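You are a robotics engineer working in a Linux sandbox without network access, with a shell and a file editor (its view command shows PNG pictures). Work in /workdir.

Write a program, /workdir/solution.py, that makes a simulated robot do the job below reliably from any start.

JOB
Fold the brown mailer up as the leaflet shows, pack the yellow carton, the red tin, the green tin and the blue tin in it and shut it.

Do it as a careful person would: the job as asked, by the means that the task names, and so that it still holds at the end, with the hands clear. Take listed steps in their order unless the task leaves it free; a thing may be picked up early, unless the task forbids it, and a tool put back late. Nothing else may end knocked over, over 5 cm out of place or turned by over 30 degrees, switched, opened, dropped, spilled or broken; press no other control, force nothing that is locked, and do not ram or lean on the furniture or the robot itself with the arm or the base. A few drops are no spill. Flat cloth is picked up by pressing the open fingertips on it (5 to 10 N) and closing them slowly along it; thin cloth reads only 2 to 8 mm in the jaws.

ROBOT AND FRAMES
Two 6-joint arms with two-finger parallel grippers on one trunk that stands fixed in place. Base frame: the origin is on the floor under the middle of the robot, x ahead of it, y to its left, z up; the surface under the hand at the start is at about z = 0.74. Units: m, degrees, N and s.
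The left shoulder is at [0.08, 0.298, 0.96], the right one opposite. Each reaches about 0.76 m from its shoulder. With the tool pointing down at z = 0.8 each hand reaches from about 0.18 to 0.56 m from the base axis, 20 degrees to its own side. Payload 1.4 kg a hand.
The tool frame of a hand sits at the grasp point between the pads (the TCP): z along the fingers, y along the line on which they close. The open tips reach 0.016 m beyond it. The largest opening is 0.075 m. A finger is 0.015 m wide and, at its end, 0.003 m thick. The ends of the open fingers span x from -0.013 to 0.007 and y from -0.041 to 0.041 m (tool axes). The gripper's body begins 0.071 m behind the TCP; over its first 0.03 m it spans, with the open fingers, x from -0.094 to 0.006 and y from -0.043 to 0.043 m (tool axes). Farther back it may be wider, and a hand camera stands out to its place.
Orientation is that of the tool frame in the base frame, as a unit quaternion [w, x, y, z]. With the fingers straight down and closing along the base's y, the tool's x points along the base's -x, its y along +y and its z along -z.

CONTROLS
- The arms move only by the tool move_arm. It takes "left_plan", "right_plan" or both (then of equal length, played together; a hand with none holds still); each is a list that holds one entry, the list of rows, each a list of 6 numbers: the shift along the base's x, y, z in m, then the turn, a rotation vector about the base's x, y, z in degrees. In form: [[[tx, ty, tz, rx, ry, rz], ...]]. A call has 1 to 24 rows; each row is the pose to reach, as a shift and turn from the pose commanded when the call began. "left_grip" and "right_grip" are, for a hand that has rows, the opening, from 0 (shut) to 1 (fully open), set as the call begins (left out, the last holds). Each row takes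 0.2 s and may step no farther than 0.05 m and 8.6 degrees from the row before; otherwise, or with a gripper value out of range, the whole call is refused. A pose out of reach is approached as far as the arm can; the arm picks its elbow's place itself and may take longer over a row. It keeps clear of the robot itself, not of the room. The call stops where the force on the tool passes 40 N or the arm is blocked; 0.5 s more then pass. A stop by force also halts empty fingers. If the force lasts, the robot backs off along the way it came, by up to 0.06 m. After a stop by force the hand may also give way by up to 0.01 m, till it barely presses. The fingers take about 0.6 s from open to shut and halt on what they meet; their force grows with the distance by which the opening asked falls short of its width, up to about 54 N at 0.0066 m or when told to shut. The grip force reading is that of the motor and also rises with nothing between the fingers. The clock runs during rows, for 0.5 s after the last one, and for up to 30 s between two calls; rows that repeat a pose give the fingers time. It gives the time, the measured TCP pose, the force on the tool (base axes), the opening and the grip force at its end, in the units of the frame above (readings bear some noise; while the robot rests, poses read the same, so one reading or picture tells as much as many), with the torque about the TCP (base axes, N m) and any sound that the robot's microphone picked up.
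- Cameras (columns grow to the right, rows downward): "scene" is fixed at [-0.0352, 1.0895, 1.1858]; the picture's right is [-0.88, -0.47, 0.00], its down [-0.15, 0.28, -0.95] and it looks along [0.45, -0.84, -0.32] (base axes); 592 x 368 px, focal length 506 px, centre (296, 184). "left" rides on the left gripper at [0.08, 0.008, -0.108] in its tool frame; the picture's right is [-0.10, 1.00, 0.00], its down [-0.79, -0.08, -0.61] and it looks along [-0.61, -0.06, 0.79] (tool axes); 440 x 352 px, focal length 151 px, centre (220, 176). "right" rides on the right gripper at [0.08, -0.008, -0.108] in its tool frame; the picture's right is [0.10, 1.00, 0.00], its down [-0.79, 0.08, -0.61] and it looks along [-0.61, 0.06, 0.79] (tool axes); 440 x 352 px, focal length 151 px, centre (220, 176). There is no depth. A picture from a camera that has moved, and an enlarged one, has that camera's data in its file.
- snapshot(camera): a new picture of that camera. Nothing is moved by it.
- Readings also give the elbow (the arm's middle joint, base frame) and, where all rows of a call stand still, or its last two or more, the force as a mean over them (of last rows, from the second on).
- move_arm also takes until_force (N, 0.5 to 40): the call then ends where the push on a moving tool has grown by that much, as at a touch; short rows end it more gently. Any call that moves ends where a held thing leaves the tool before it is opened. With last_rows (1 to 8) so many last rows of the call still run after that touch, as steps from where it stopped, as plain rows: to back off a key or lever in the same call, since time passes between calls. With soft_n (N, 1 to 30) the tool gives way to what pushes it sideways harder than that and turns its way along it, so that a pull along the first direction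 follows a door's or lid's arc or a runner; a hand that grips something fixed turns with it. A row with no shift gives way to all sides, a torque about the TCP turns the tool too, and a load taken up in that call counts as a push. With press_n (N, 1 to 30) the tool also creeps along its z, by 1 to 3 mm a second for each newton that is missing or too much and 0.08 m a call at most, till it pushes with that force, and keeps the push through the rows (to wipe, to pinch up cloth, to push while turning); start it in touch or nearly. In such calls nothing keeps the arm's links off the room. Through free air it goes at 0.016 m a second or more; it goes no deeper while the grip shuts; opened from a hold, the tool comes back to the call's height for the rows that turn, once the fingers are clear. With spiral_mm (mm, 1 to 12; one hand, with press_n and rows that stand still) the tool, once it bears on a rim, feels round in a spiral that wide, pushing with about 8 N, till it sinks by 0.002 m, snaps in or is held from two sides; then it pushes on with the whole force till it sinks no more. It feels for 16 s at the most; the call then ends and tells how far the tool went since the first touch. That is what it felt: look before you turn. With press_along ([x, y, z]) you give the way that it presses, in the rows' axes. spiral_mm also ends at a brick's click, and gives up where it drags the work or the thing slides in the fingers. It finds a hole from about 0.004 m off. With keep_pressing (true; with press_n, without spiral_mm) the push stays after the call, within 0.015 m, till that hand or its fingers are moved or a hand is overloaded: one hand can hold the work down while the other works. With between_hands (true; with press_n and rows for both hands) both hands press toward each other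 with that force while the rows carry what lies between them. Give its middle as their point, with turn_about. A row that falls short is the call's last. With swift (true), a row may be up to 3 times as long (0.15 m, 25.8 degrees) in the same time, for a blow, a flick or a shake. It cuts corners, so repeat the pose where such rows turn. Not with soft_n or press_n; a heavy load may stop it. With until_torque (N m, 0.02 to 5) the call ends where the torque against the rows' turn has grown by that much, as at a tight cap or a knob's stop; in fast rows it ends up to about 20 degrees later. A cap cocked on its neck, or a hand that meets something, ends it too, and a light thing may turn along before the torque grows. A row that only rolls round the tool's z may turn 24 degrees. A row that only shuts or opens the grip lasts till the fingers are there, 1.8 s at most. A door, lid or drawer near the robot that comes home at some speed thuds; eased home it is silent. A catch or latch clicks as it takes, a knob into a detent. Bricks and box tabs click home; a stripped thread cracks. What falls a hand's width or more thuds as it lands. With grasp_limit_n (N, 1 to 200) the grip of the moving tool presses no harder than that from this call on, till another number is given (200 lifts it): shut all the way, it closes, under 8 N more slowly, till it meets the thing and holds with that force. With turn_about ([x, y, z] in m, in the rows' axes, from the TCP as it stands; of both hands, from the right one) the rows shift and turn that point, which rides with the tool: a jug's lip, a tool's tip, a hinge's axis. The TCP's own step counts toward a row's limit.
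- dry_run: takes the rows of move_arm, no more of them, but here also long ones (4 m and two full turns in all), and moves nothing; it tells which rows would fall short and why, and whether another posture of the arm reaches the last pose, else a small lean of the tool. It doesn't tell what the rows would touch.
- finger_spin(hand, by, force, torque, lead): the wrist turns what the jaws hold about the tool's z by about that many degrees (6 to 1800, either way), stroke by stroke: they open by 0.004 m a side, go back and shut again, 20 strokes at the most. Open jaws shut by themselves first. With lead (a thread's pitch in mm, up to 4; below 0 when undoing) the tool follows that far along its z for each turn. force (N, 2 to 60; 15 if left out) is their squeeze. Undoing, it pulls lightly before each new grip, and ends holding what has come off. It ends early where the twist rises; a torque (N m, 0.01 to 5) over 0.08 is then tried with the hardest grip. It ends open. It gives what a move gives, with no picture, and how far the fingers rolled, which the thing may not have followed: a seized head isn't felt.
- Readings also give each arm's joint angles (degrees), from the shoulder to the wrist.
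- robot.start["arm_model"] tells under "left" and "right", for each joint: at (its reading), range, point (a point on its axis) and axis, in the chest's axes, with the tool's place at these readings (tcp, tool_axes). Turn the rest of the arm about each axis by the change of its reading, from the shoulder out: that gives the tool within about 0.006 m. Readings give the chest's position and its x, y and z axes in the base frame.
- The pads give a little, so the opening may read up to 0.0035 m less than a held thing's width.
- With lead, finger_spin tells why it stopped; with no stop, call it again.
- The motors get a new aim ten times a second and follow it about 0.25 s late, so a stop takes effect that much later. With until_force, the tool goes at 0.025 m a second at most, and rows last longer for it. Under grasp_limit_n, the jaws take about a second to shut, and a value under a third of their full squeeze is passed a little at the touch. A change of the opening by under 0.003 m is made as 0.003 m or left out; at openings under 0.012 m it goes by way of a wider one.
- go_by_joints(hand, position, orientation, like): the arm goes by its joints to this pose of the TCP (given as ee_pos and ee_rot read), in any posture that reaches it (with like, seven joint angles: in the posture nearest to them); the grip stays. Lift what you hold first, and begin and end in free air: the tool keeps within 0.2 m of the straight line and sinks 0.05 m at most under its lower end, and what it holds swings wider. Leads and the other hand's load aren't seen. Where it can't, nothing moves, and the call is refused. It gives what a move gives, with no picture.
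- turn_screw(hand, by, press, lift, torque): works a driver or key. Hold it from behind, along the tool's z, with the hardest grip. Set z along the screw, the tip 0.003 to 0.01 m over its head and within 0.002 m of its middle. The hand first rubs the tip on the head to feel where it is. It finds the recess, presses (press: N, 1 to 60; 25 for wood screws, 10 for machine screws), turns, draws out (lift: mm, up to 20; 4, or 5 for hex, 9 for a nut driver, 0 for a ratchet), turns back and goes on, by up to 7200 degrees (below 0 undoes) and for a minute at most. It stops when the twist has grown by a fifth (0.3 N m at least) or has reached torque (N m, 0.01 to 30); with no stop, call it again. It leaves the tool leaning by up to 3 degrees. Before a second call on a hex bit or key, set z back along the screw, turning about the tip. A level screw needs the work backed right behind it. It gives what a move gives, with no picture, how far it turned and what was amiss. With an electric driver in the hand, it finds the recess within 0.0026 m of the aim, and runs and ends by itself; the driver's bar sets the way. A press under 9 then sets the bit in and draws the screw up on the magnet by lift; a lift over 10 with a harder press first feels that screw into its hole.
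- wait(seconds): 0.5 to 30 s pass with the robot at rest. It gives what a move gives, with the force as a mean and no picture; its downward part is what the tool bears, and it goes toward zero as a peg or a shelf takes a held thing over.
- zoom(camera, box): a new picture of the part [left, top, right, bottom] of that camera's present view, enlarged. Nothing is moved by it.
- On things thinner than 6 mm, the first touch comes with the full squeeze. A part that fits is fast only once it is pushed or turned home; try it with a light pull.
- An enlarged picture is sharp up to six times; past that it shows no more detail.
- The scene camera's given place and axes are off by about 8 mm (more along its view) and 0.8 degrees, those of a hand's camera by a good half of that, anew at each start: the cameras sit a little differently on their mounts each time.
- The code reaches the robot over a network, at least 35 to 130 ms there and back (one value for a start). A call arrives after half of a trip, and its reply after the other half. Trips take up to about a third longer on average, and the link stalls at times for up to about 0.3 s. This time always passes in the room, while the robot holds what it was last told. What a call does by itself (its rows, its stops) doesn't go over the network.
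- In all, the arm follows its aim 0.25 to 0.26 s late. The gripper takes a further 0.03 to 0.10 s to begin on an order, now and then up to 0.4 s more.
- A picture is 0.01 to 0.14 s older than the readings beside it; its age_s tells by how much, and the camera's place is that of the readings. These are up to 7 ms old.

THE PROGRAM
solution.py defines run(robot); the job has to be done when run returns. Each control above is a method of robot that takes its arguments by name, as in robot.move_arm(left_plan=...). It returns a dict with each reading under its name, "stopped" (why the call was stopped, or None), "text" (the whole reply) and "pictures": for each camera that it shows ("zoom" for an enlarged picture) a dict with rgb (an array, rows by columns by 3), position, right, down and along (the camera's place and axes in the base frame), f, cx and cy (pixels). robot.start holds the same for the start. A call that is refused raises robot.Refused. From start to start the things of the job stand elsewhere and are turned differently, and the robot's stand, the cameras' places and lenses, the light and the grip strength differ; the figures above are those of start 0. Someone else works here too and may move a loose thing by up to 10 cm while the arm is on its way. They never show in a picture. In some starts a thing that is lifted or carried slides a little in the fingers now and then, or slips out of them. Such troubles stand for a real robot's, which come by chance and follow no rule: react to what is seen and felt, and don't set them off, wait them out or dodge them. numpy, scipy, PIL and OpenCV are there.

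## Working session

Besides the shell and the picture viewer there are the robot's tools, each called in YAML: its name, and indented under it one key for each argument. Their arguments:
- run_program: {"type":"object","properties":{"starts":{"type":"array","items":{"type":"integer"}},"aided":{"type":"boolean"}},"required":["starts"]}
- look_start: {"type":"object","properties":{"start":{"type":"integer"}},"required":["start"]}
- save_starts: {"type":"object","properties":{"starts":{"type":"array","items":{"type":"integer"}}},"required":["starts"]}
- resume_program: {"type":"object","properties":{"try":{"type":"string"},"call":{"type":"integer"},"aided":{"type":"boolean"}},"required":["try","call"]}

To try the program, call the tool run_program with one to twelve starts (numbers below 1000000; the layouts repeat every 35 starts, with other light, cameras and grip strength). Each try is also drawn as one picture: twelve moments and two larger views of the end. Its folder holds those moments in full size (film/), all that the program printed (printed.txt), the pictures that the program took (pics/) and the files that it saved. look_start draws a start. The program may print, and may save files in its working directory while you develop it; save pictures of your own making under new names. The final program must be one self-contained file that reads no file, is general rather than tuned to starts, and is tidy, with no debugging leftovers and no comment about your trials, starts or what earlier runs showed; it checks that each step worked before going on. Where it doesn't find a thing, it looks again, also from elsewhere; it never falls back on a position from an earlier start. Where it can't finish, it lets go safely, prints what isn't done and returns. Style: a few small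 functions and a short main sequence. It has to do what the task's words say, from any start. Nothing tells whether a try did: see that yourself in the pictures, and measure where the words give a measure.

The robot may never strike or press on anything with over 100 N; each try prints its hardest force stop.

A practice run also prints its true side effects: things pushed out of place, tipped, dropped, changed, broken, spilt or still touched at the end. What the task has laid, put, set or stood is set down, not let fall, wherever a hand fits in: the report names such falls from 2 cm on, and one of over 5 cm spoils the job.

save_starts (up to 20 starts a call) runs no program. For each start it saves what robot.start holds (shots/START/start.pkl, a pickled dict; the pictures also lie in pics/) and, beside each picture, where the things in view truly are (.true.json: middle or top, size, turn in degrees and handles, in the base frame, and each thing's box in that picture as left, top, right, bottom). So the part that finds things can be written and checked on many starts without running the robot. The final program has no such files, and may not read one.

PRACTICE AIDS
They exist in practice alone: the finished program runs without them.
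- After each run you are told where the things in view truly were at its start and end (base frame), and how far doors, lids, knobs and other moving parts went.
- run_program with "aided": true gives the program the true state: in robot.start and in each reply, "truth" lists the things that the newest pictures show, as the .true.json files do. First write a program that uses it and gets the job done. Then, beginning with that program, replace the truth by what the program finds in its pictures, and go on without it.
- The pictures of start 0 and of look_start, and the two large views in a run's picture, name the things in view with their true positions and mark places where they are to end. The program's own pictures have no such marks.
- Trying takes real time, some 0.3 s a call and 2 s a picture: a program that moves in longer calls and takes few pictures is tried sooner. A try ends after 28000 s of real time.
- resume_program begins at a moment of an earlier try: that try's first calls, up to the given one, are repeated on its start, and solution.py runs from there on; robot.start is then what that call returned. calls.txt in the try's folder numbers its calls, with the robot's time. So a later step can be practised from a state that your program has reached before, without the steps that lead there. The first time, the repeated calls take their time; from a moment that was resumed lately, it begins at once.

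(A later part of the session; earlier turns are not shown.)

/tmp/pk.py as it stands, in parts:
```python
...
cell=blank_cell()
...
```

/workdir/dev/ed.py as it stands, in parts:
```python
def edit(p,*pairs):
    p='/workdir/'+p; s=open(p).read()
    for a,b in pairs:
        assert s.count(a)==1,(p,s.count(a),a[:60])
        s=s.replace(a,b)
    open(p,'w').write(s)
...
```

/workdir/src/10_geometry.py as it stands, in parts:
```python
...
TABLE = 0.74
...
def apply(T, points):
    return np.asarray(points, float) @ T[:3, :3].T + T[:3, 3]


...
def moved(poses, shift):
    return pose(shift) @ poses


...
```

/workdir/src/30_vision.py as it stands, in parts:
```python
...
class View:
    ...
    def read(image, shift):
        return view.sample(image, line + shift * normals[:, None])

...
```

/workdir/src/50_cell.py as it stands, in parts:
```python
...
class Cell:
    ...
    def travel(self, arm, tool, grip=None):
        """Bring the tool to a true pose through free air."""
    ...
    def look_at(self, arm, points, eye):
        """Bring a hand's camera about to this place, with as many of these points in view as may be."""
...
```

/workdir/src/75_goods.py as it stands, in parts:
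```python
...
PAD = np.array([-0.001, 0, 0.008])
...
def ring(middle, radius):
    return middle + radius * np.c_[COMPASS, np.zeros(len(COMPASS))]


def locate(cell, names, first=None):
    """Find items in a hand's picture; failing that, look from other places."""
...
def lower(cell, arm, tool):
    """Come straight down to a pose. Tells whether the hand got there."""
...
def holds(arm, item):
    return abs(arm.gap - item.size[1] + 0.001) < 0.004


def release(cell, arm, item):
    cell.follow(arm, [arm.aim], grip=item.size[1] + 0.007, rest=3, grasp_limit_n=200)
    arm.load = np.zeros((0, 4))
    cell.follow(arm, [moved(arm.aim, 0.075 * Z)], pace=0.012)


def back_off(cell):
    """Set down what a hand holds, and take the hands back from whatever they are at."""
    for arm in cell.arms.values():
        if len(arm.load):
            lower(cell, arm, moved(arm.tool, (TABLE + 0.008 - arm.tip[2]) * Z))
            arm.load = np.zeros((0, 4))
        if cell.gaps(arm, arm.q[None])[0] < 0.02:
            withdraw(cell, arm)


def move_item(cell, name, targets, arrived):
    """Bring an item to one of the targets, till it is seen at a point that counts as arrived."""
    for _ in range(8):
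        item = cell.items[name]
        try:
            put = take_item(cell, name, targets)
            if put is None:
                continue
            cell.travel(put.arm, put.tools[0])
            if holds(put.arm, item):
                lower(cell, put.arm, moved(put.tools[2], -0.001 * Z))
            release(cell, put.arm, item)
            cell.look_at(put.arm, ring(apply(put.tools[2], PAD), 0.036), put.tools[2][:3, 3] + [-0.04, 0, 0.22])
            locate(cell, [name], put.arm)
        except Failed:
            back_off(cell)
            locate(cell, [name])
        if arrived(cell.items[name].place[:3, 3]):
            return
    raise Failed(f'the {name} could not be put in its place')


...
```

```bash
cd /workdir; f(){ awk -v a=$2 -v b=$3 '$1>=a && $1<=b' runs/$1/trace.txt | sed -E 's/lead\[[^]]*\] //' | cut -c1-125; echo; }; f 101_start49 219 230; f 101_start49 297 304; f 101_start54 159 167; f 101_start44 545 555;  f 101_start44 284 292
```

```text
222 r n4 tip[ 205.6 -115.    13.8] miss[-0.7  0.6  0.7] F[-0.5  0.5  1.4] gap 74.9 approach<pry_up<do
223 r n2 tip[ 206.5 -115.4   12.7] miss[-0.2 -0.3 -0.4] F[-3.3 -0.3  2.6] gap 74.9 settle<approach<pry_up
224 r n4 tip[ 204.3 -116.8    4.5] miss[-2.8  0.2  0.4] F[-5.5  0.4 10.9] gap 74.9 press_down<pry_up<do
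225 r n2 tip[ 204.3 -117.5    4. ] miss[-3.3 -0.3 -1.1] F[-0.6 -0.6 13.9] gap 74.9 press_down<pry_up<do
226 r n2 tip[ 202.8 -116.9    2.9] miss[-3.9  1.  -1. ] F[-3.5  0.  20.9] gap 74.9 press_down<pry_up<do
227 r n2 tip[ 201.2 -120.2    0.8] miss[-7.3 -0.3 -3.1] F[-1.2  0.8 26.2] gap 74.9 press_down<pry_up<do
228 r n2 tip[ 200.1 -122.3   -0.5] miss[-2.2 -0.7 -1.3] F[-0.4  3.6 26.5] gap 74.9 pry_up<do<attempt
229 r n6 tip[ 204.6 -118.1    4.5] miss[0. 0. 0.] F[ 0.4 -0.2  9.3] gap 70.2 pry_up<do<attempt
230 r n4 tip[ 205.3 -117.5    6.3] miss[0.9 0.  1.8] F[-0.9  0.9  0.3] gap 74.9 let_go<withdraw<do

297 r n2 tip[-94.9 -50.4   9.1] miss[-0.2 -0.4 -0.8] F[ 2.5  2.8 -1.9] gap 74.9 settle<approach<pry_up
298 r n4 tip[-94.3 -49.7   1.2] miss[ 0.6 -0.4  0.4] F[0.1 0.1 3.5] gap 74.9 press_down<pry_up<do
299 r n2 tip[-94.4 -49.7   1.2] miss[ 0.5 -0.3 -0.6] F[0.9 0.7 5. ] gap 74.9 press_down<pry_up<do
300 r n2 tip[-94.3 -50.2  -0.4] miss[ 0.3 -0.6 -1.7] F[-2.  -1.5 15.3] gap 74.9 press_down<pry_up<do
301 r n2 tip[-94.  -51.1  -1.1] miss[-0.1 -1.5 -2.4] F[ 0.   2.8 22.1] gap 74.9 press_down<pry_up<do
302 r n2 tip[-94.8 -52.9  -2.2] miss[-1.8 -0.7 -1. ] F[ 0.9  0.7 26.3] gap 74.9 pry_up<do<attempt
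303 r n6 tip[-94.1 -50.9   0.4] miss[0. 0. 0.] F[2.8 3.9 6.4] gap 68.0 pry_up<do<attempt
304 r n4 tip[-94.5 -50.5   0.9] miss[0.  0.5 0.5] F[-1.1  0.1  1.6] gap 74.9 let_go<withdraw<do

159 r n4 tip[ 205.4 -115.1   15. ] miss[-0.9  0.7  1. ] F[-0.8 -0.4  1.8] gap 75.1 approach<pry_up<do
160 r n2 tip[ 206.4 -115.3   13.6] miss[-0.4 -0.1 -0.5] F[-0.3 -0.1  2.4] gap 75.1 settle<approach<pry_up
161 r n4 tip[ 204.7 -118.     4.8] miss[-3.3 -1.  -0.2] F[-7.4 -0.3 10.7] gap 75.1 press_down<pry_up<do
162 r n2 tip[ 204.  -117.9    4.5] miss[-3.7 -0.5 -1.5] F[-0.2  0.1 10.4] gap 75.1 press_down<pry_up<do
163 r n2 tip[ 203.7 -119.     3.6] miss[-4.6 -1.  -0.8] F[-3.8  0.5 19.1] gap 75.1 press_down<pry_up<do
164 r n2 tip[ 202.3 -119.2    1.4] miss[-5.8 -0.2 -3. ] F[-5.3  0.1 26.2] gap 75.1 press_down<pry_up<do
165 r n2 tip[ 201.  -121.5    1.2] miss[-2.4 -0.7 -0.2] F[-3.6  1.5 24.5] gap 75.1 pry_up<do<attempt
166 r n6 tip[ 206.5 -117.6    5.5] miss[0. 0. 0.] F[-2.  -0.3  3.9] gap 69.9 pry_up<do<attempt
167 r n4 tip[ 206.4 -118.     5.3] miss[-0.3 -0.2 -0.2] F[-2.2  0.1  5.5] gap 75.1 let_go<withdraw<do

545 r n2 tip[  -6.5 -206.5   10.7] miss[ 1.3 -0.5 -1.4] F[-2.8 -1.3  1.1] gap 74.9 settle<approach<pry_up
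546 r n2 tip[  -8.2 -206.5   10.4] miss[-0.4 -0.5 -1.7] F[ 3.4  0.4 -1.2] gap 74.9 settle<approach<pry_up
547 r n2 tip[  -8.4 -206.6   10.4] miss[-0.4 -0.6 -1.7] F[ 3.9 -0.7 -0.7] gap 74.9 settle<approach<pry_up
548 r n4 tip[ -10.  -207.3    3.4] miss[-1.9 -1.3  0.4] F[-5.1 -0.4 15.5] gap 74.7 press_down<pry_up<do
549 r n2 tip[ -10.4 -207.2    3.2] miss[-2.4 -1.1 -0.9] F[ 0.  -0.1 17.1] gap 74.5 press_down<pry_up<do
550 r n2 tip[ -11.3 -208.1    2.3] miss[-3.3 -2.  -0.9] F[-0.5  1.3 25. ] gap 74.5 press_down<pry_up<do
551 r n2 tip[ -13.9 -207.4   -0.2] miss[-5.8 -1.3 -3.4] F[-2.   0.3 27.6] gap 74.5 press_down<pry_up<do
552 r n2 tip[ -16.7 -209.2   -2.4] miss[-2.8 -1.7 -2.2] F[-1.8  1.7 34.4] gap 74.5 pry_up<do<attempt
553 r n6 tip[ -16.3 -209.7   -2.4] miss[-2.6 -2.2 -2.2] F[-1.4  0.9 33.7] gap 68.6 pry_up<do<attempt
554 r n3 tip[ -10.2 -206.3    7.9] miss[0. 0. 0.] F[-2.5 -1.5 22. ] gap 68.0 pry_up<do<attempt
555 r n4 tip[ -10.3 -208.8    8.3] miss[-0.1 -2.4  0.4] F[-1.5 -2.4 23.2] gap 74.5 let_go<withdraw<do

284 l n3 tip[-107.1   74.9   26.7] miss[-4.6  4.1 -4. ] F[-3.6  2.8 -3.3] gap 0.0 shove<sweep<do
285 l n2 tip[-94.1  75.7  36.7] miss[-3.4  3.9 -4.2] F[-2.9  2.3 -3.8] gap 0.0 shove<sweep<do
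286 l n2 tip[-82.   75.5  42.6] miss[-4.   4.1 -3.8] F[-7.3  7.   1.4] gap 0.0 shove<sweep<do
287 l n2 tip[-61.4  75.8  50.5] miss[1.1 0.2 2.4] F[-6.4  5.3  0.9] gap 0.0 shove<sweep<do
288 l n2 tip[-41.2  75.5  50.7] miss[ 5.2 -4.   5.1] F[-6.6  6.2  2.7] gap 0.0 shove<sweep<do
289 l n2 tip[-30.6  74.9  43.6] miss[ 3.4 -3.3  4.9] F[-6.4  5.4  2.9] gap 0.0 shove<sweep<do
290 l n2 tip[-23.5  75.3  35.2] miss[ 3.  -2.5  4.4] F[-9.   7.1 11. ] gap 0.0 shove<sweep<do
292 r n2 tip[42.  -2.   2.1] miss[ 0.2 -2.7 -3.4] F[ 1.7 -4.2 24.5] gap 74.9 shove<sweep<do
292 l n2 tip[-14.1  77.4  35. ] miss[0. 0. 0.] F[ 0.4 -1.8  2.2] gap 0.0 shove<sweep<do
```

```bash
cd /workdir; cat dev/over.py | head -30; python3 dev/over.py 101_start53 1193,1194,1195; sed -n 1,222p src/30_vision.py
```

```text
"""over.py run n [cols w]: the three views of the look that ended at call n, with the model's edges (from the next logged state)."""
exec(open('/workdir/dev/lib.py').read())
run=sys.argv[1]; ns=[int(a) for a in sys.argv[2].split(',')]
L=[e for e in load(run) if e['r'].get('truth') is not None or 'pic' in e]; L=[e for e in load(run) if e['name'] in('zoom','snapshot')]
fs=sorted([f for f in glob.glob(rundir(run)+'/pics/*.png') if not os.path.basename(f).startswith('000_')],key=lambda f:int(os.path.basename(f).split('_')[0]))[-len(L):]
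rows=[]
for n in ns:
    row=[]
    nxt=[e for e in L if e['n']>n and 'mailer' in e]
    for e,f in zip(L,fs):
        if n-3<e['n']<=n:
            M=Mailer(*(nxt[0] if nxt else e)['mailer']); rgb=np.array(Image.open(f).convert('RGB')); k=2 if rgb.shape[1]<500 else 1.5
            v=View(e['pic']|{'rgb':rgb},Tint(),e['cams'][e['kw']['camera']]); im=cv2.resize(rgb,None,fx=k,fy=k,interpolation=cv2.INTER_CUBIC)
            pts,nor,pan=outline_in(v,M)
            for p in (v.project(pts)+0.5)*k: cv2.circle(im,(int(p[0]),int(p[1])),1,(255,0,0),-1)
            c=((v.project(M.place[:3,3]+0.08*Z)+0.5)*k).astype(int); x0=np.clip(c[0]-260,0,im.shape[1]-520); y0=np.clip(c[1]-230,0,im.shape[0]-460)
            row.append(im[y0:y0+460,x0:x0+520])
    rows.append(np.hstack(row))
Image.fromarray(np.vstack(rows)).save('/tmp/a.png')


# ---------------------------------------------------------------- seeing the mailer

def stated_pose(picture):
    R = Rotation.from_matrix(np.array([picture['right'], picture['down'], picture['along']]).T).as_matrix()
    return pose(picture['position'], R)


CARD_COLOUR, TABLE_COLOUR = np.array([255, 217, 168]), np.array([74, 87, 102])


class Tint:
    """What a camera does to colours: the gains that undo its cast, and whether it washes the card out to white."""

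    def __init__(self, view=None, blank=None):
        self.gains, self.washed = np.ones(3), False
        if view is not None:
            within_it = silhouette(view, blank) > 0
            beside = ~within_it & (cv2.dilate(within_it.astype(np.uint8), np.ones((61, 61))) > 0)
            sound = (view.rgb.max(2) < 245) & (view.rgb.min(2) > 20)
            casts = np.log(np.vstack([view.rgb[sound & within_it & (view.warmth > 0.08)] / CARD_COLOUR,
                                      view.rgb[sound & beside & (view.warmth < -0.05)] / TABLE_COLOUR, np.ones((200, 3))]))
            self.gains = np.exp(np.median(casts.mean(1, keepdims=True) - casts, 0))
            self.washed = (self.white(view.rgb) & within_it).sum() > 0.15 * within_it.sum()

    @staticmethod
    def white(rgb):
        return (rgb[..., 0] > 248) & (rgb.min(2) > 195)

    def undone(self, rgb):
        return np.where(self.washed & self.white(rgb)[..., None], CARD_COLOUR, rgb * self.gains).astype(np.float32)


class View:
    """A picture, the best guess of its camera's pose, and the doubt of that guess (mm, degrees)."""

    def __init__(self, picture, tint, camera=None, doubt=(15, 4)):
        self.guess = self.camera = stated_pose(picture) if camera is None else camera
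        self.doubt = np.repeat(doubt, 3)
        self.f, self.centre = picture['f'], np.array([picture['cx'], picture['cy']]) - 0.5
        self.rgb = cv2.GaussianBlur(tint.undone(picture['rgb']), (0, 0), 0.7)
        red, _, blue = np.moveaxis(self.rgb, -1, 0)
        self.warmth = (red - blue) / (red + blue + 10)
        self.tone = red - 0.5 * blue
        tins = cv2.dilate((colour_mask(self, 'blue') | colour_mask(self, 'green')).astype(np.uint8), np.ones((5, 5)))
        self.card = (self.warmth > 0.14).astype(np.float32) - ((self.warmth < -0.06) & (tins == 0))

    def project(self, points):
        local = apply(inv(self.camera), points)
        return self.f * local[..., :2] / np.maximum(local[..., 2:], 1e-3) + self.centre

    def rays(self, pixels):
        flat = (np.asarray(pixels, float) - self.centre) / self.f
        return np.concatenate([flat, np.ones_like(flat[..., :1])], -1) @ self.camera[:3, :3].T

    def on_level(self, pixels, height):
        rays = self.rays(pixels)
        return self.camera[:3, 3] + rays * (height - self.camera[2, 3]) / np.minimum(rays[..., 2:], -1e-3)

    def box_round(self, point, width):
        """The part of the picture that shows this width (m) round a point."""
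        size = np.array(self.card.shape[::-1])
        half = size / 2 * np.clip(self.f * width / max(apply(inv(self.camera), point)[2], 0.01) / size[0], 0.12, 1)
        centre = np.clip(self.project(point), half, size - half)
        return [int(edge) for edge in (*centre - half, *centre + half)]

    @staticmethod
    def sample(image, pixels, outside=np.nan):
        return map_coordinates(image, [pixels[..., 1], pixels[..., 0]], order=1, cval=outside)


def outline_in(view, mailer):
    """The mailer's edge points that stand against the background in this view, with their normals in the picture."""
    frames, eye, points = np.array(list(mailer.frames.values()))[EDGE_PANEL], view.camera[:3, 3], mailer.rim()
    out, face = (frames[:, :3, :3] @ EDGE_NORMAL[..., None])[..., 0], frames[:, :3, 2]
    across = unit(np.cross(np.cross(out, face), points - eye))
    across *= np.sign(dot(across, out))[:, None]
    points = points + CARD / 2 * np.where(EDGE_CREASE[:, None], across, face * np.sign(dot(face, eye - points))[:, None])
    pixels = view.project(points)
    good = (apply(inv(view.camera), points)[:, 2] > 0.03) & np.isfinite(view.sample(view.tone, pixels))
    good[good] = np.isinf(mailer.hits(eye, (points + 0.002 * across)[good]).min(1))
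    good[good] = np.isfinite(mailer.hits(eye, (points - 0.004 * across)[good]).min(1))
    along = unit(view.project(points + 0.001 * np.cross(out, face)) - pixels)
    normals = along[:, ::-1] * [1, -1]
    normals *= np.sign(dot(normals, view.project(points + 0.001 * across) - pixels))[:, None]
    return points[good], normals[good], EDGE_PANEL[good]


def edge_misses(view, points, normals, reach):
    """How far along its normal the edge of the card lies from each point (pixels; not a number where none shows)."""
    steps = np.linspace(-reach, reach, 61)
    line = view.project(points)[:, None] + steps[:, None] * normals[:, None]

    def read(image, shift):
        return view.sample(image, line + shift * normals[:, None])

    card_ends = (read(view.warmth, -3) > 0.1) & (read(view.warmth, 4) < -0.06)
    drop = np.nan_to_num(np.where(card_ends, read(view.tone, -1) - read(view.tone, 1), 0))
    best = (drop * (1 - 0.3 * (steps / reach) ** 2)).argmax(1)
    return np.where((drop.max(1) > 10) & (best > 0) & (best < 60), steps[best], np.nan)


def edge_rows(view, mailer, reach):
    """Misses of the outline, and how they change with the mailer's place, its creases and the camera's pose."""
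    points, normals, panels = outline_in(view, mailer)
    misses = edge_misses(view, points, normals, reach)
    points, normals, panels, misses = (a[np.isfinite(misses)] for a in (points, normals, panels, misses))
    local = apply(inv(view.camera), points)
    pull = np.c_[normals, -dot(normals, local[:, :2]) / local[:, 2]] * view.f / local[:, 2:] @ view.camera[:3, :3].T

    def turning(centre, axis):
        return np.radians(dot(pull, np.cross(axis, points - centre)))

    columns = [pull[:, 0] / 1000, pull[:, 1] / 1000, turning(mailer.place[:3, 3], Z)]
    columns += [turning(mailer.point(name, 0, 0), mailer.way(name, PANELS[name].axis)) * CARRIES[panels, i]
                for i, name in enumerate(HINGES)]
    camera = np.c_[-pull / 1000, np.array([-turning(view.camera[:3, 3], axis) for axis in (X, Y, Z)]).T]
    return misses, np.array(columns).T, camera


def fit_mailer(views, guess, loose=None, slide=(5, 2), reaches=(16, 16, 10, 10, 6, 4, 3, 3)):
    """Fit the mailer and the cameras to the edges in the views.

    loose gives the doubt of crease angles (degrees), slide that of the place (mm, degrees).
    Returns the mailer, with the doubt that is left and the number of edge points that agree.
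    """
    doubt = np.r_[slide[0], slide[0], slide[1], [(loose or {}).get(name, 0.01) for name in HINGES],
                  np.ravel([view.doubt for view in views])]
    own, x, mailer = 3 + len(HINGES), np.zeros(len(doubt)), guess
    for reach in reaches:
        firmness, push, agree = np.diag(doubt ** -2.0), -x / doubt ** 2, 0
        for i, view in enumerate(views):
            misses, shape, camera = edge_rows(view, mailer, reach)
            rows = np.zeros((len(misses), len(x)))
            rows[:, :own], rows[:, own + 6 * i:own + 6 * i + 6] = shape, camera
            scatter, step = max(reach / 4, 0.6), np.zeros(len(x))
            for _ in range(4):
                weights = 0.3 / (scatter ** 2 + (misses - rows @ step) ** 2)
                step = np.linalg.solve(np.diag(doubt ** -2.0) + rows.T * weights @ rows, rows.T @ (weights * misses))
            firmness, push = firmness + rows.T * weights @ rows, push + rows.T @ (weights * misses)
            agree += (np.abs(misses) < 1).sum()
        x += np.linalg.solve(firmness, push)
        mailer = Mailer(shifted(guess.place, np.r_[x[:2] / 1000, 0, 0, 0, x[2]]),
                        {name: guess.angles[name] + change for name, change in zip(HINGES, x[3:])})
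        for view, change in zip(views, x[own:].reshape(-1, 6)):
            view.camera = shifted(view.guess, np.r_[change[:3] / 1000, change[3:]])
    left = np.sqrt(np.diag(np.linalg.inv(firmness)))
    mailer.doubt, mailer.agree = dict(zip(['x', 'y', 'yaw'] + HINGES, left)), agree
    return mailer


def silhouette(view, mailer):
    mask, back = np.zeros(view.card.shape, np.uint8), inv(view.camera)
    for name, panel in PANELS.items():
        corners = apply(back @ mailer.frames[name], panel.outline)
        if corners[:, 2].min() < 0.02:
            corners = [p for a, b in zip(corners, np.roll(corners, -1, 0))
                       for p in [a] * int(a[2] > 0.02) + [a + (b - a) * (0.02 - a[2]) / (b[2] - a[2] + 1e-12)] * int((a[2] > 0.02) != (b[2] > 0.02))]
        if len(corners):
            corners = np.array(corners)
            cv2.fillConvexPoly(mask, np.int32(16 * (view.f * corners[:, :2] / corners[:, 2:] + view.centre)), 1, shift=4)
    return mask


def table_share(views, mailer):
    """How much of what the mailer should hide is seen to be table."""
    seen = np.concatenate([view.card[silhouette(view, mailer) > 0] for view in views])
    return ((seen < 0).sum() + 100) / (np.count_nonzero(seen) + 100)


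def match_silhouette(views, guess, spans):
    """Slide the mailer, and turn some creases within their spans, till its silhouettes best cover the card."""
    pixel_areas = [(1000 * np.linalg.norm(view.camera[:3, 3] - guess.place[:3, 3]) / view.f) ** 2 for view in views]

    def score(shape):
        masks = [silhouette(view, shape) for view in views]
        covered = [cv2.mean(view.card, mask)[0] * cv2.countNonZero(mask) for view, mask in zip(views, masks)]
        return np.dot(covered, pixel_areas) - 3 * sum(abs(shape.angles[name] - guess.angles[name]) for name in spans)

    mailer, ways = guess, np.array([sign * np.eye(6)[i] * size for i, size in ((0, 1), (1, 1), (5, 300)) for sign in (1, -1)])
    for steps in ((0.032, 0.016, 0.008, 0.004), (0.008, 0.004)):
        for step in steps:
            last = None
            while mailer is not last:
                last, mailer = mailer, max([mailer] + [mailer.at(shifted(mailer.place, way * step)) for way in ways], key=score)
        for name, (low, high) in spans.items():
            mailer = max([mailer] + [mailer.folded({name: a}) for a in np.arange(low, high, 4)], key=score)
    return mailer


CELL = 0.005
GRID = np.stack(np.meshgrid(np.arange(-0.3, 1.3, CELL), np.arange(-0.9, 1.0, CELL), TABLE, indexing='ij'), -1)[:, :, 0]


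def around(reach):
    span = np.arange(-reach, reach + 1) * CELL
    return np.stack(np.meshgrid(span, span, 0, indexing='ij'), -1)[:, :, 0]


def match_shape(evidence, shape, yaws):
    """The place on the table at which a shape best matches a map of it, and the share that matches."""
    half, found = len(shape) // 2, (-np.inf,)
    for yaw in yaws:
        turned = cv2.warpAffine(shape.astype(np.float32), cv2.getRotationMatrix2D((half, half), float(yaw), 1), shape.shape)
        _, score, _, (j, i) = cv2.minMaxLoc(cv2.matchTemplate(evidence.astype(np.float32), turned, cv2.TM_CCORR))
        found = max(found, (score, *GRID[i + half, j + half, :2], yaw))
    return on_table(*found[1:]), found[0] / np.abs(shape).sum()


def find_blank(views, yaws=np.arange(-180, 180, 4)):
    """Rough place of the flat blank: the best match of its shape with brown on blue in the views."""
    warmths = [view.sample(view.warmth, view.project(GRID), 0) for view in views]
    beyond = np.min([panel.beyond(around(68)) for panel in PANELS.values()], 0)
    place, share = match_shape(sum((warmth > 0.14) * 1.0 - (warmth < -0.1) for warmth in warmths),
                               np.where(beyond < 0.001, 1, np.where(beyond < 0.04, -1, 0)), yaws)
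    return Mailer(place), share


# ---------------------------------------------------------------- seeing the leaflet and the goods

LEAFLET_WIDTH, LEAFLET_HEIGHT, LEAFLET_LEAN = 0.425, 0.27, 0.13Traceback (most recent call last):
  File "/workdir/dev/over.py", line 19, in <module>
    Image.fromarray(np.vstack(rows)).save('/tmp/a.png')
                    ~~~~~~~~~^^^^^^
    return _nx.concatenate(arrs, 0, dtype=dtype, casting=casting)
           ~~~~~~~~~~~~~~~^^^^^^^^^^^^^^^^^^^^^^^^^^^^^^^^^^^^^^^
ValueError: all the input array dimensions except for the concatenation axis must match exactly, but along dimension 1, the array at index 0 has size 520 and the array at index 1 has size 1040
```

```bash
cd /workdir; python3 dev/over.py 101_start53 1195,1239
```

```text
(no output)
```

View /tmp/a.png

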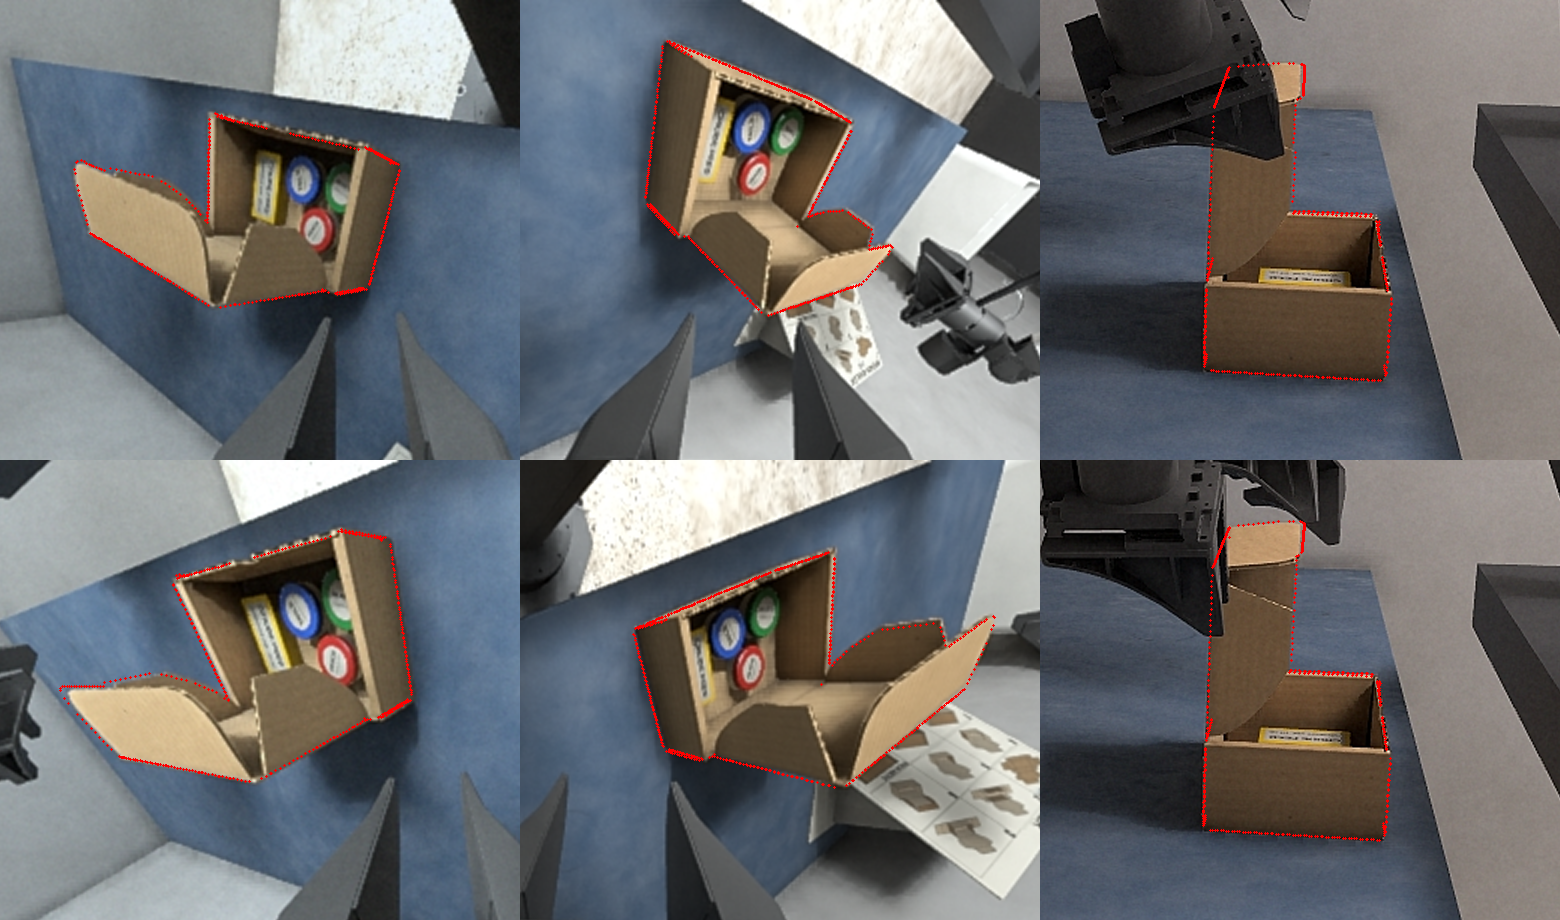

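```bash
cd /workdir; python3 - <<'E'
exec(open('dev/ed.py').read())
edit('src/75_goods.py',
 ("""def back_off(cell):""",'''def set_down(cell, put, item):
    """Carry an item to its place for as long as it stays in the jaws, let go, and see where it lies."""
    arm = put.arm
    if holds(arm, item):
        cell.travel(arm, put.tools[0])
    if holds(arm, item):
        lower(cell, arm, moved(put.tools[2], -0.001 * Z))
    spot = np.r_[apply(arm.aim, PAD)[:2], TABLE + 0.016]
    release(cell, arm, item)
    cell.look_at(arm, ring(spot, 0.036), spot + [-0.04, 0, 0.228])
    locate(cell, [item.name], arm)


def back_off(cell):'''),
 ("""            cell.travel(put.arm, put.tools[0])
            if holds(put.arm, item):
                lower(cell, put.arm, moved(put.tools[2], -0.001 * Z))
            release(cell, put.arm, item)
            cell.look_at(put.arm, ring(apply(put.tools[2], PAD), 0.036), put.tools[2][:3, 3] + [-0.04, 0, 0.22])
            locate(cell, [name], put.arm)
""","""            set_down(cell, put, item)
"""))
E
cat src/10_geometry.py; sed -n '90,$p' src/20_mailer.py; sed -n '222,$p' src/30_vision.py
```

```text
import copy
import itertools
from functools import partial

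import cv2
import numpy as np
from scipy.ndimage import map_coordinates
from scipy.optimize import least_squares
from scipy.spatial.transform import Rotation

SIDE = {'left': 1, 'right': -1}
OTHER = {'left': 'right', 'right': 'left'}
TABLE = 0.74
X, Y, Z = np.eye(3)


class Failed(Exception):
    """A step could not be done."""


# ---------------------------------------------------------------- geometry

def unit(v):
    v = np.asarray(v, float)
    return v / np.maximum(np.linalg.norm(v, axis=-1, keepdims=True), 1e-12)


def dot(a, b):
    return (a * b).sum(-1)


def sind(deg):
    return np.sin(np.radians(deg))


def cosd(deg):
    return np.cos(np.radians(deg))


def angle(y, x):
    return np.degrees(np.arctan2(y, x))


def rot(axis, deg):
    return Rotation.from_rotvec(unit(axis) * np.radians(deg)).as_matrix()


def rotvec(R):
    return Rotation.from_matrix(R).as_rotvec(degrees=True)


def pose(p=(0, 0, 0), R=np.eye(3)):
    p, R = np.asarray(p, float), np.asarray(R, float)
    T = np.zeros(np.broadcast_shapes(p.shape[:-1], R.shape[:-2]) + (4, 4))
    T[..., :3, :3], T[..., :3, 3], T[..., 3, 3] = R, p, 1
    return T


def small(x):
    """A pose from a shift in mm and a rotation vector in degrees."""
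    return pose(np.asarray(x[:3]) / 1000, cv2.Rodrigues(np.radians(np.asarray(x[3:6], float)))[0])


def inv(T):
    R = np.swapaxes(T[..., :3, :3], -1, -2)
    return pose(-(R @ T[..., :3, 3:])[..., 0], R)


def apply(T, points):
    return np.asarray(points, float) @ T[:3, :3].T + T[:3, 3]


def turn_about(point, axis, deg):
    R = cv2.Rodrigues(unit(axis) * np.radians(deg))[0]
    return pose(point - R @ point, R)


def offset(A, B):
    """Shift (m) and turn (degrees) that lead from pose A to pose B."""
    return np.r_[B[:3, 3] - A[:3, 3], rotvec(B[:3, :3] @ A[:3, :3].T)]


def shifted(A, step):
    return pose(A[:3, 3] + step[:3], cv2.Rodrigues(np.radians(step[3:]))[0] @ A[:3, :3])


def distance(A, B):
    step = offset(A, B)
    return np.linalg.norm(step[:3]), np.linalg.norm(step[3:])


def within(A, B, shift, turn):
    return np.less(distance(A, B), (shift, turn)).all()


def moved(poses, shift):
    return pose(shift) @ poses


def blend(A, B, share):
    return shifted(A, offset(A, B) * share)


def in_steps(rows, shift, turn):
    """Rows of poses (one for each hand) that lead from the first of these rows through the others in short steps."""
    steps = []
    for last, row in zip(rows, rows[1:]):
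        count = int(np.max([np.divide(distance(A, B), (shift, turn)) for A, B in zip(last, row)])) + 1
        steps += [[blend(A, B, (i + 1) / count) for A, B in zip(last, row)] for i in range(count)]
    return np.array(steps)


def on_table(x, y, yaw):
    return pose([x, y, TABLE], rot(Z, yaw))


def axes(z, x_hint):
    z = unit(z)
    x = unit(x_hint - z * dot(z, x_hint)[..., None])
    return np.stack([x, np.cross(z, x), z], -1)


def leaning(lean, toward, spin=0):
    """Fingers down, with the hand leaning toward a compass angle; without spin, one finger lies over the other."""
    back = cosd(toward) * X + sind(toward) * Y
    return axes(-sind(lean) * back - cosd(lean) * Z, np.cross(Z, back)) @ rot(Z, spin)


DOWN = axes(-Z, -X)


# ---------------------------------------------------------------- arm kinematics

UPPER_ARM, FOREARM, FOREARM_BEND, WRIST_LINK = 0.264, 0.2522, 13.78, 0.074
WRIST = np.array([-0.0441, 0, -0.1665])
JOINT_RANGE = np.array([[-148, 173], [-88, 118], [37, 175], [-88, 88], [2, 178], [-118, 118]], float)


def arm_plane(side, swing):
    heading = -side * swing[..., None]
    return cosd(heading) * X + sind(heading) * Y, cosd(heading) * Y - sind(heading) * X


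def forward(side, q):
    """Tool pose, and shoulder, elbow, wrist joint and wrist centre, for joint angles q."""
    out, across = arm_plane(side, q[..., 0])
    pitch = np.cumsum(q[..., 1:4], -1) - [0, FOREARM_BEND, 0]
    links = [sind(pitch[..., i, None]) * out + cosd(pitch[..., i, None]) * Z for i in range(3)]
    joints = [np.array([0.06, 0.3 * side, 0.96]) + 0.02 * out]
    for link, length in zip(links, (UPPER_ARM, FOREARM, WRIST_LINK)):
        joints.append(joints[-1] + length * link)
    z = sind(q[..., 4, None]) * links[2] - side * cosd(q[..., 4, None]) * across
    level = np.cross(across, links[2])
    R = axes(z, cosd(q[..., 5, None]) * level - side * sind(q[..., 5, None]) * np.cross(z, level))
    return pose(joints[-1] - R @ WRIST, R), np.stack(joints, -2)


def inverse(side, T):
    """Joint angles for tool poses T; out of reach shows as an elbow angle below its range."""
    x, z = T[..., :3, 0], T[..., :3, 2]
    wrist = T[..., :3, 3] + T[..., :3, :3] @ WRIST - [0.06, 0.3 * side, 0.96]
    swing = -side * angle(wrist[..., 1], wrist[..., 0])
    out, across = arm_plane(side, np.asarray(swing))
    link = unit(z - across * dot(z, across)[..., None])
    level = np.cross(across, link)
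    joint = wrist - WRIST_LINK * link - 0.02 * out
    bend = (dot(joint, joint) - UPPER_ARM ** 2 - FOREARM ** 2) / (2 * UPPER_ARM * FOREARM)
    elbow = np.degrees(np.arccos(np.clip(bend, -1, 1)))
    lift = angle(dot(joint, out), joint[..., 2]) - angle(FOREARM * sind(elbow), UPPER_ARM + FOREARM * cosd(elbow))
    elbow = elbow + FOREARM_BEND
    pitch = angle(dot(link, out), link[..., 2]) % 360
    return np.stack([swing, lift, elbow, pitch - lift - elbow, angle(dot(z, link), -side * dot(z, across)),
                     angle(-side * dot(x, np.cross(z, level)), dot(x, level))], -1)


def own_room(q):
    """The gap of the hand's camera to the upper arm, or of the wrist to the shoulder's axis, over which the arm would flip."""
    tool, joints = forward(1, q)
    camera, upper = (tool @ [0.09, 0, -0.12, 1])[..., :3] - joints[..., 0, :], unit(joints[..., 1, :] - joints[..., 0, :])
    beside = np.linalg.norm(camera - upper * np.clip(dot(camera, upper), 0, UPPER_ARM)[..., None], axis=-1)
    return np.minimum(beside - 0.065, dot(joints[..., 3, :] - joints[..., 0, :], arm_plane(1, q[..., 0])[0]) - 0.03)


def joint_room(q):
    """Degrees left to the nearest joint limit, or till the arm is in its own way."""
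    return np.minimum(np.minimum(q - JOINT_RANGE[:, 0], JOINT_RANGE[:, 1] - q).min(-1), 300 * own_room(q))
        """Distance from the points to the nearest of these panels."""
        least = np.full(points.shape[:-1], np.inf)
        for name in names:
            local = apply(inv(self.frames[name]), points)
            least = np.minimum(least, np.hypot(np.maximum(PANELS[name].beyond(local), 0), local[..., 2] - CARD / 2))
        return least - CARD / 2

    def hits(self, eye, points):
        """For each panel, where rays from the eye meet it: 1 at the given points, infinite for a miss."""
        shares = []
        for name, panel in PANELS.items():
            back = inv(self.frames[name])
            start, ray = apply(back, eye), (points - eye) @ back[:3, :3].T
            share = (CARD / 2 - start[2]) / (ray[:, 2] + 1e-12)
            shares.append(np.where((share > 0) & (panel.beyond(start + share[:, None] * ray) < 0), share, np.inf))
        return np.array(shares).T


def edge_samples():
    """Points along all panel edges: panel number, place, outward normal, and whether the edge is a crease."""
    rows = []
    for number, panel in enumerate(PANELS.values()):
        for i, (start, edge, normal) in enumerate(zip(panel.outline, panel.edges, panel.normals)):
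            length = np.linalg.norm(edge)
            for step in np.arange(0.004, length - 0.003, 0.004):
                p = start + edge * step / length
                notch, tab = p[0] < -0.128 and abs(p[1]) < 0.013, abs(p[1]) > 0.238 and 0.019 < abs(p[0]) < 0.05
                if not notch and not tab:
                    rows.append((number, p, normal, i in panel.creases))
    return [np.array(column) for column in zip(*rows)]


EDGE_PANEL, EDGE_POINT, EDGE_NORMAL, EDGE_CREASE = edge_samples()
CARRIES = np.array([[hinge in lineage(name) for hinge in HINGES] for name in PANELS])
LEAFLET_WIDTH, LEAFLET_HEIGHT, LEAFLET_LEAN = 0.425, 0.27, 0.13
GOODS = {'yellow carton': (0.075, 0.04, 0.022), 'red tin': (0.048, 0.048, 0.02),
         'green tin': (0.048, 0.048, 0.02), 'blue tin': (0.048, 0.048, 0.02)}
COMPASS = np.array([(cosd(a), sind(a)) for a in range(0, 360, 15)])


def map_table(views):
    """For each cell of the grid, how many views show the blue table there, and how many show something brighter."""
    blue, bright = np.zeros((2, *GRID.shape[:2]))
    for view in views:
        pixels = view.project(GRID)
        warmth, light = view.sample(view.warmth, pixels), view.sample(view.rgb[..., 0], pixels, 0)
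        table = (warmth < -0.07) & (light > 20)
        if table.any():
            blue, bright = blue + table, bright + ((warmth > -0.05) & (light > 1.5 * np.median(light[table])))
    return blue, bright


def find_room(views, blank):
    """How near to the robot and how far from it the table reaches, and the pose of the leaflet's lower right corner."""
    blue, bright = map_table(views)
    ends, inside = GRID[(blue > len(views) / 10).sum(1) < 20, 0, 0], blank.place[0, 3]
    near_end, far_end = ends[ends < inside].max(initial=0), ends[ends > inside].min(initial=1)
    x, y, _ = np.moveaxis(around(60), -1, 0)
    strip = (np.abs(x) < 0.028) & (np.abs(y) < LEAFLET_WIDTH / 2 + 0.04)
    foot = strip * np.where((x > 0) & (np.abs(y) < LEAFLET_WIDTH / 2), 1.0, -1.0) * np.where(y < -0.17, 3, 1)
    paper = bright * (GRID[..., 0] < far_end - 0.04) * (blank.clearance(GRID) > 0.012)
    place, _ = match_shape((paper - blue) / (paper + blue + 1) * (GRID[..., 1] > -0.05), foot, np.arange(-30, 31, 2))
    return (near_end, far_end), place @ pose(-LEAFLET_WIDTH / 2 * Y)


class Item:
    """One of the goods, with the pose of the middle of its foot."""

    def __init__(self, name, place):
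        self.name, self.place, self.size, self.round = name, place, np.array(GOODS[name]), 'tin' in name

    def coloured(self):
        """Corners of the coloured part: all of the carton, or the lid of a tin."""
        rim = COMPASS if self.round else [(1, 1), (1, -1), (-1, -1), (-1, 1)]
        return np.array([(x / 2, y / 2, z) for x, y in rim for z in (0.6 * self.round, 0.97)]) * self.size

    def distance(self, points):
        local = apply(inv(self.place), points)
        beyond = np.abs(local - self.size * Z / 2) - self.size / 2
        if self.round:
            beyond[..., 0] = beyond[..., 1] = (np.hypot(local[..., 0], local[..., 1]) - self.size[0] / 2) / 2 ** 0.5
        return np.linalg.norm(np.maximum(beyond, 0), axis=-1)


def colour_mask(view, name):
    red, green, blue = np.moveaxis(np.log(view.rgb + 8), -1, 0)
    red, blue = red - green, blue - green
    return {'yellow': (blue < -0.62) & (red < 0.35), 'red': (red > 0.48) & (blue > -0.35),
            'green': (red < -0.33) & (blue < -0.05), 'blue': (blue > 0.35) & (red < -0.1)}[name.split()[0]]


def find_item(view, name, height=TABLE):
    """The item that best fits a patch of its colour in the view, and how well (m); None where there is no such patch."""
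    mask = colour_mask(view, name)
    count, labels = cv2.connectedComponents(cv2.dilate(mask.astype(np.uint8), np.ones((9, 9))))
    sizes = np.bincount(labels[mask], minlength=count)
    corners, fits = Item(name, np.eye(4)).coloured(), []
    for label in [label for label in np.argsort(-sizes)[:2] if sizes[label] >= 12]:
        pixels = np.argwhere(mask & (labels == label))[:, ::-1]
        extent, start = (pixels @ COMPASS.T).max(0) + 0.4, view.on_level(pixels.mean(0), height + 0.015)
        scale, ray = apply(inv(view.camera), start)[2] / view.f, view.camera[:3, 3] - start

        def place(x):
            return pose([start[0] + x[0] / 1000, start[1] + x[1] / 1000, height], rot(Z, x[2]))

        def misses(x):
            return np.r_[((view.project(apply(place(x), corners)) @ COMPASS.T).max(0) - extent) * scale * 1000, x[2] * 1e-4]

        for yaw in (0,) if 'tin' in name else (0, 45, 90, 135):
            fit = least_squares(misses, [0, 0, yaw], loss='soft_l1', f_scale=1.5, max_nfev=20)
            fits.append((np.abs(fit.fun).mean() / 1000 + 0.003 * ray @ ray / ray[2], Item(name, place(fit.x))))
    return min(fits, key=lambda fit: fit[0])[::-1] if fits else (None, np.inf)
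```

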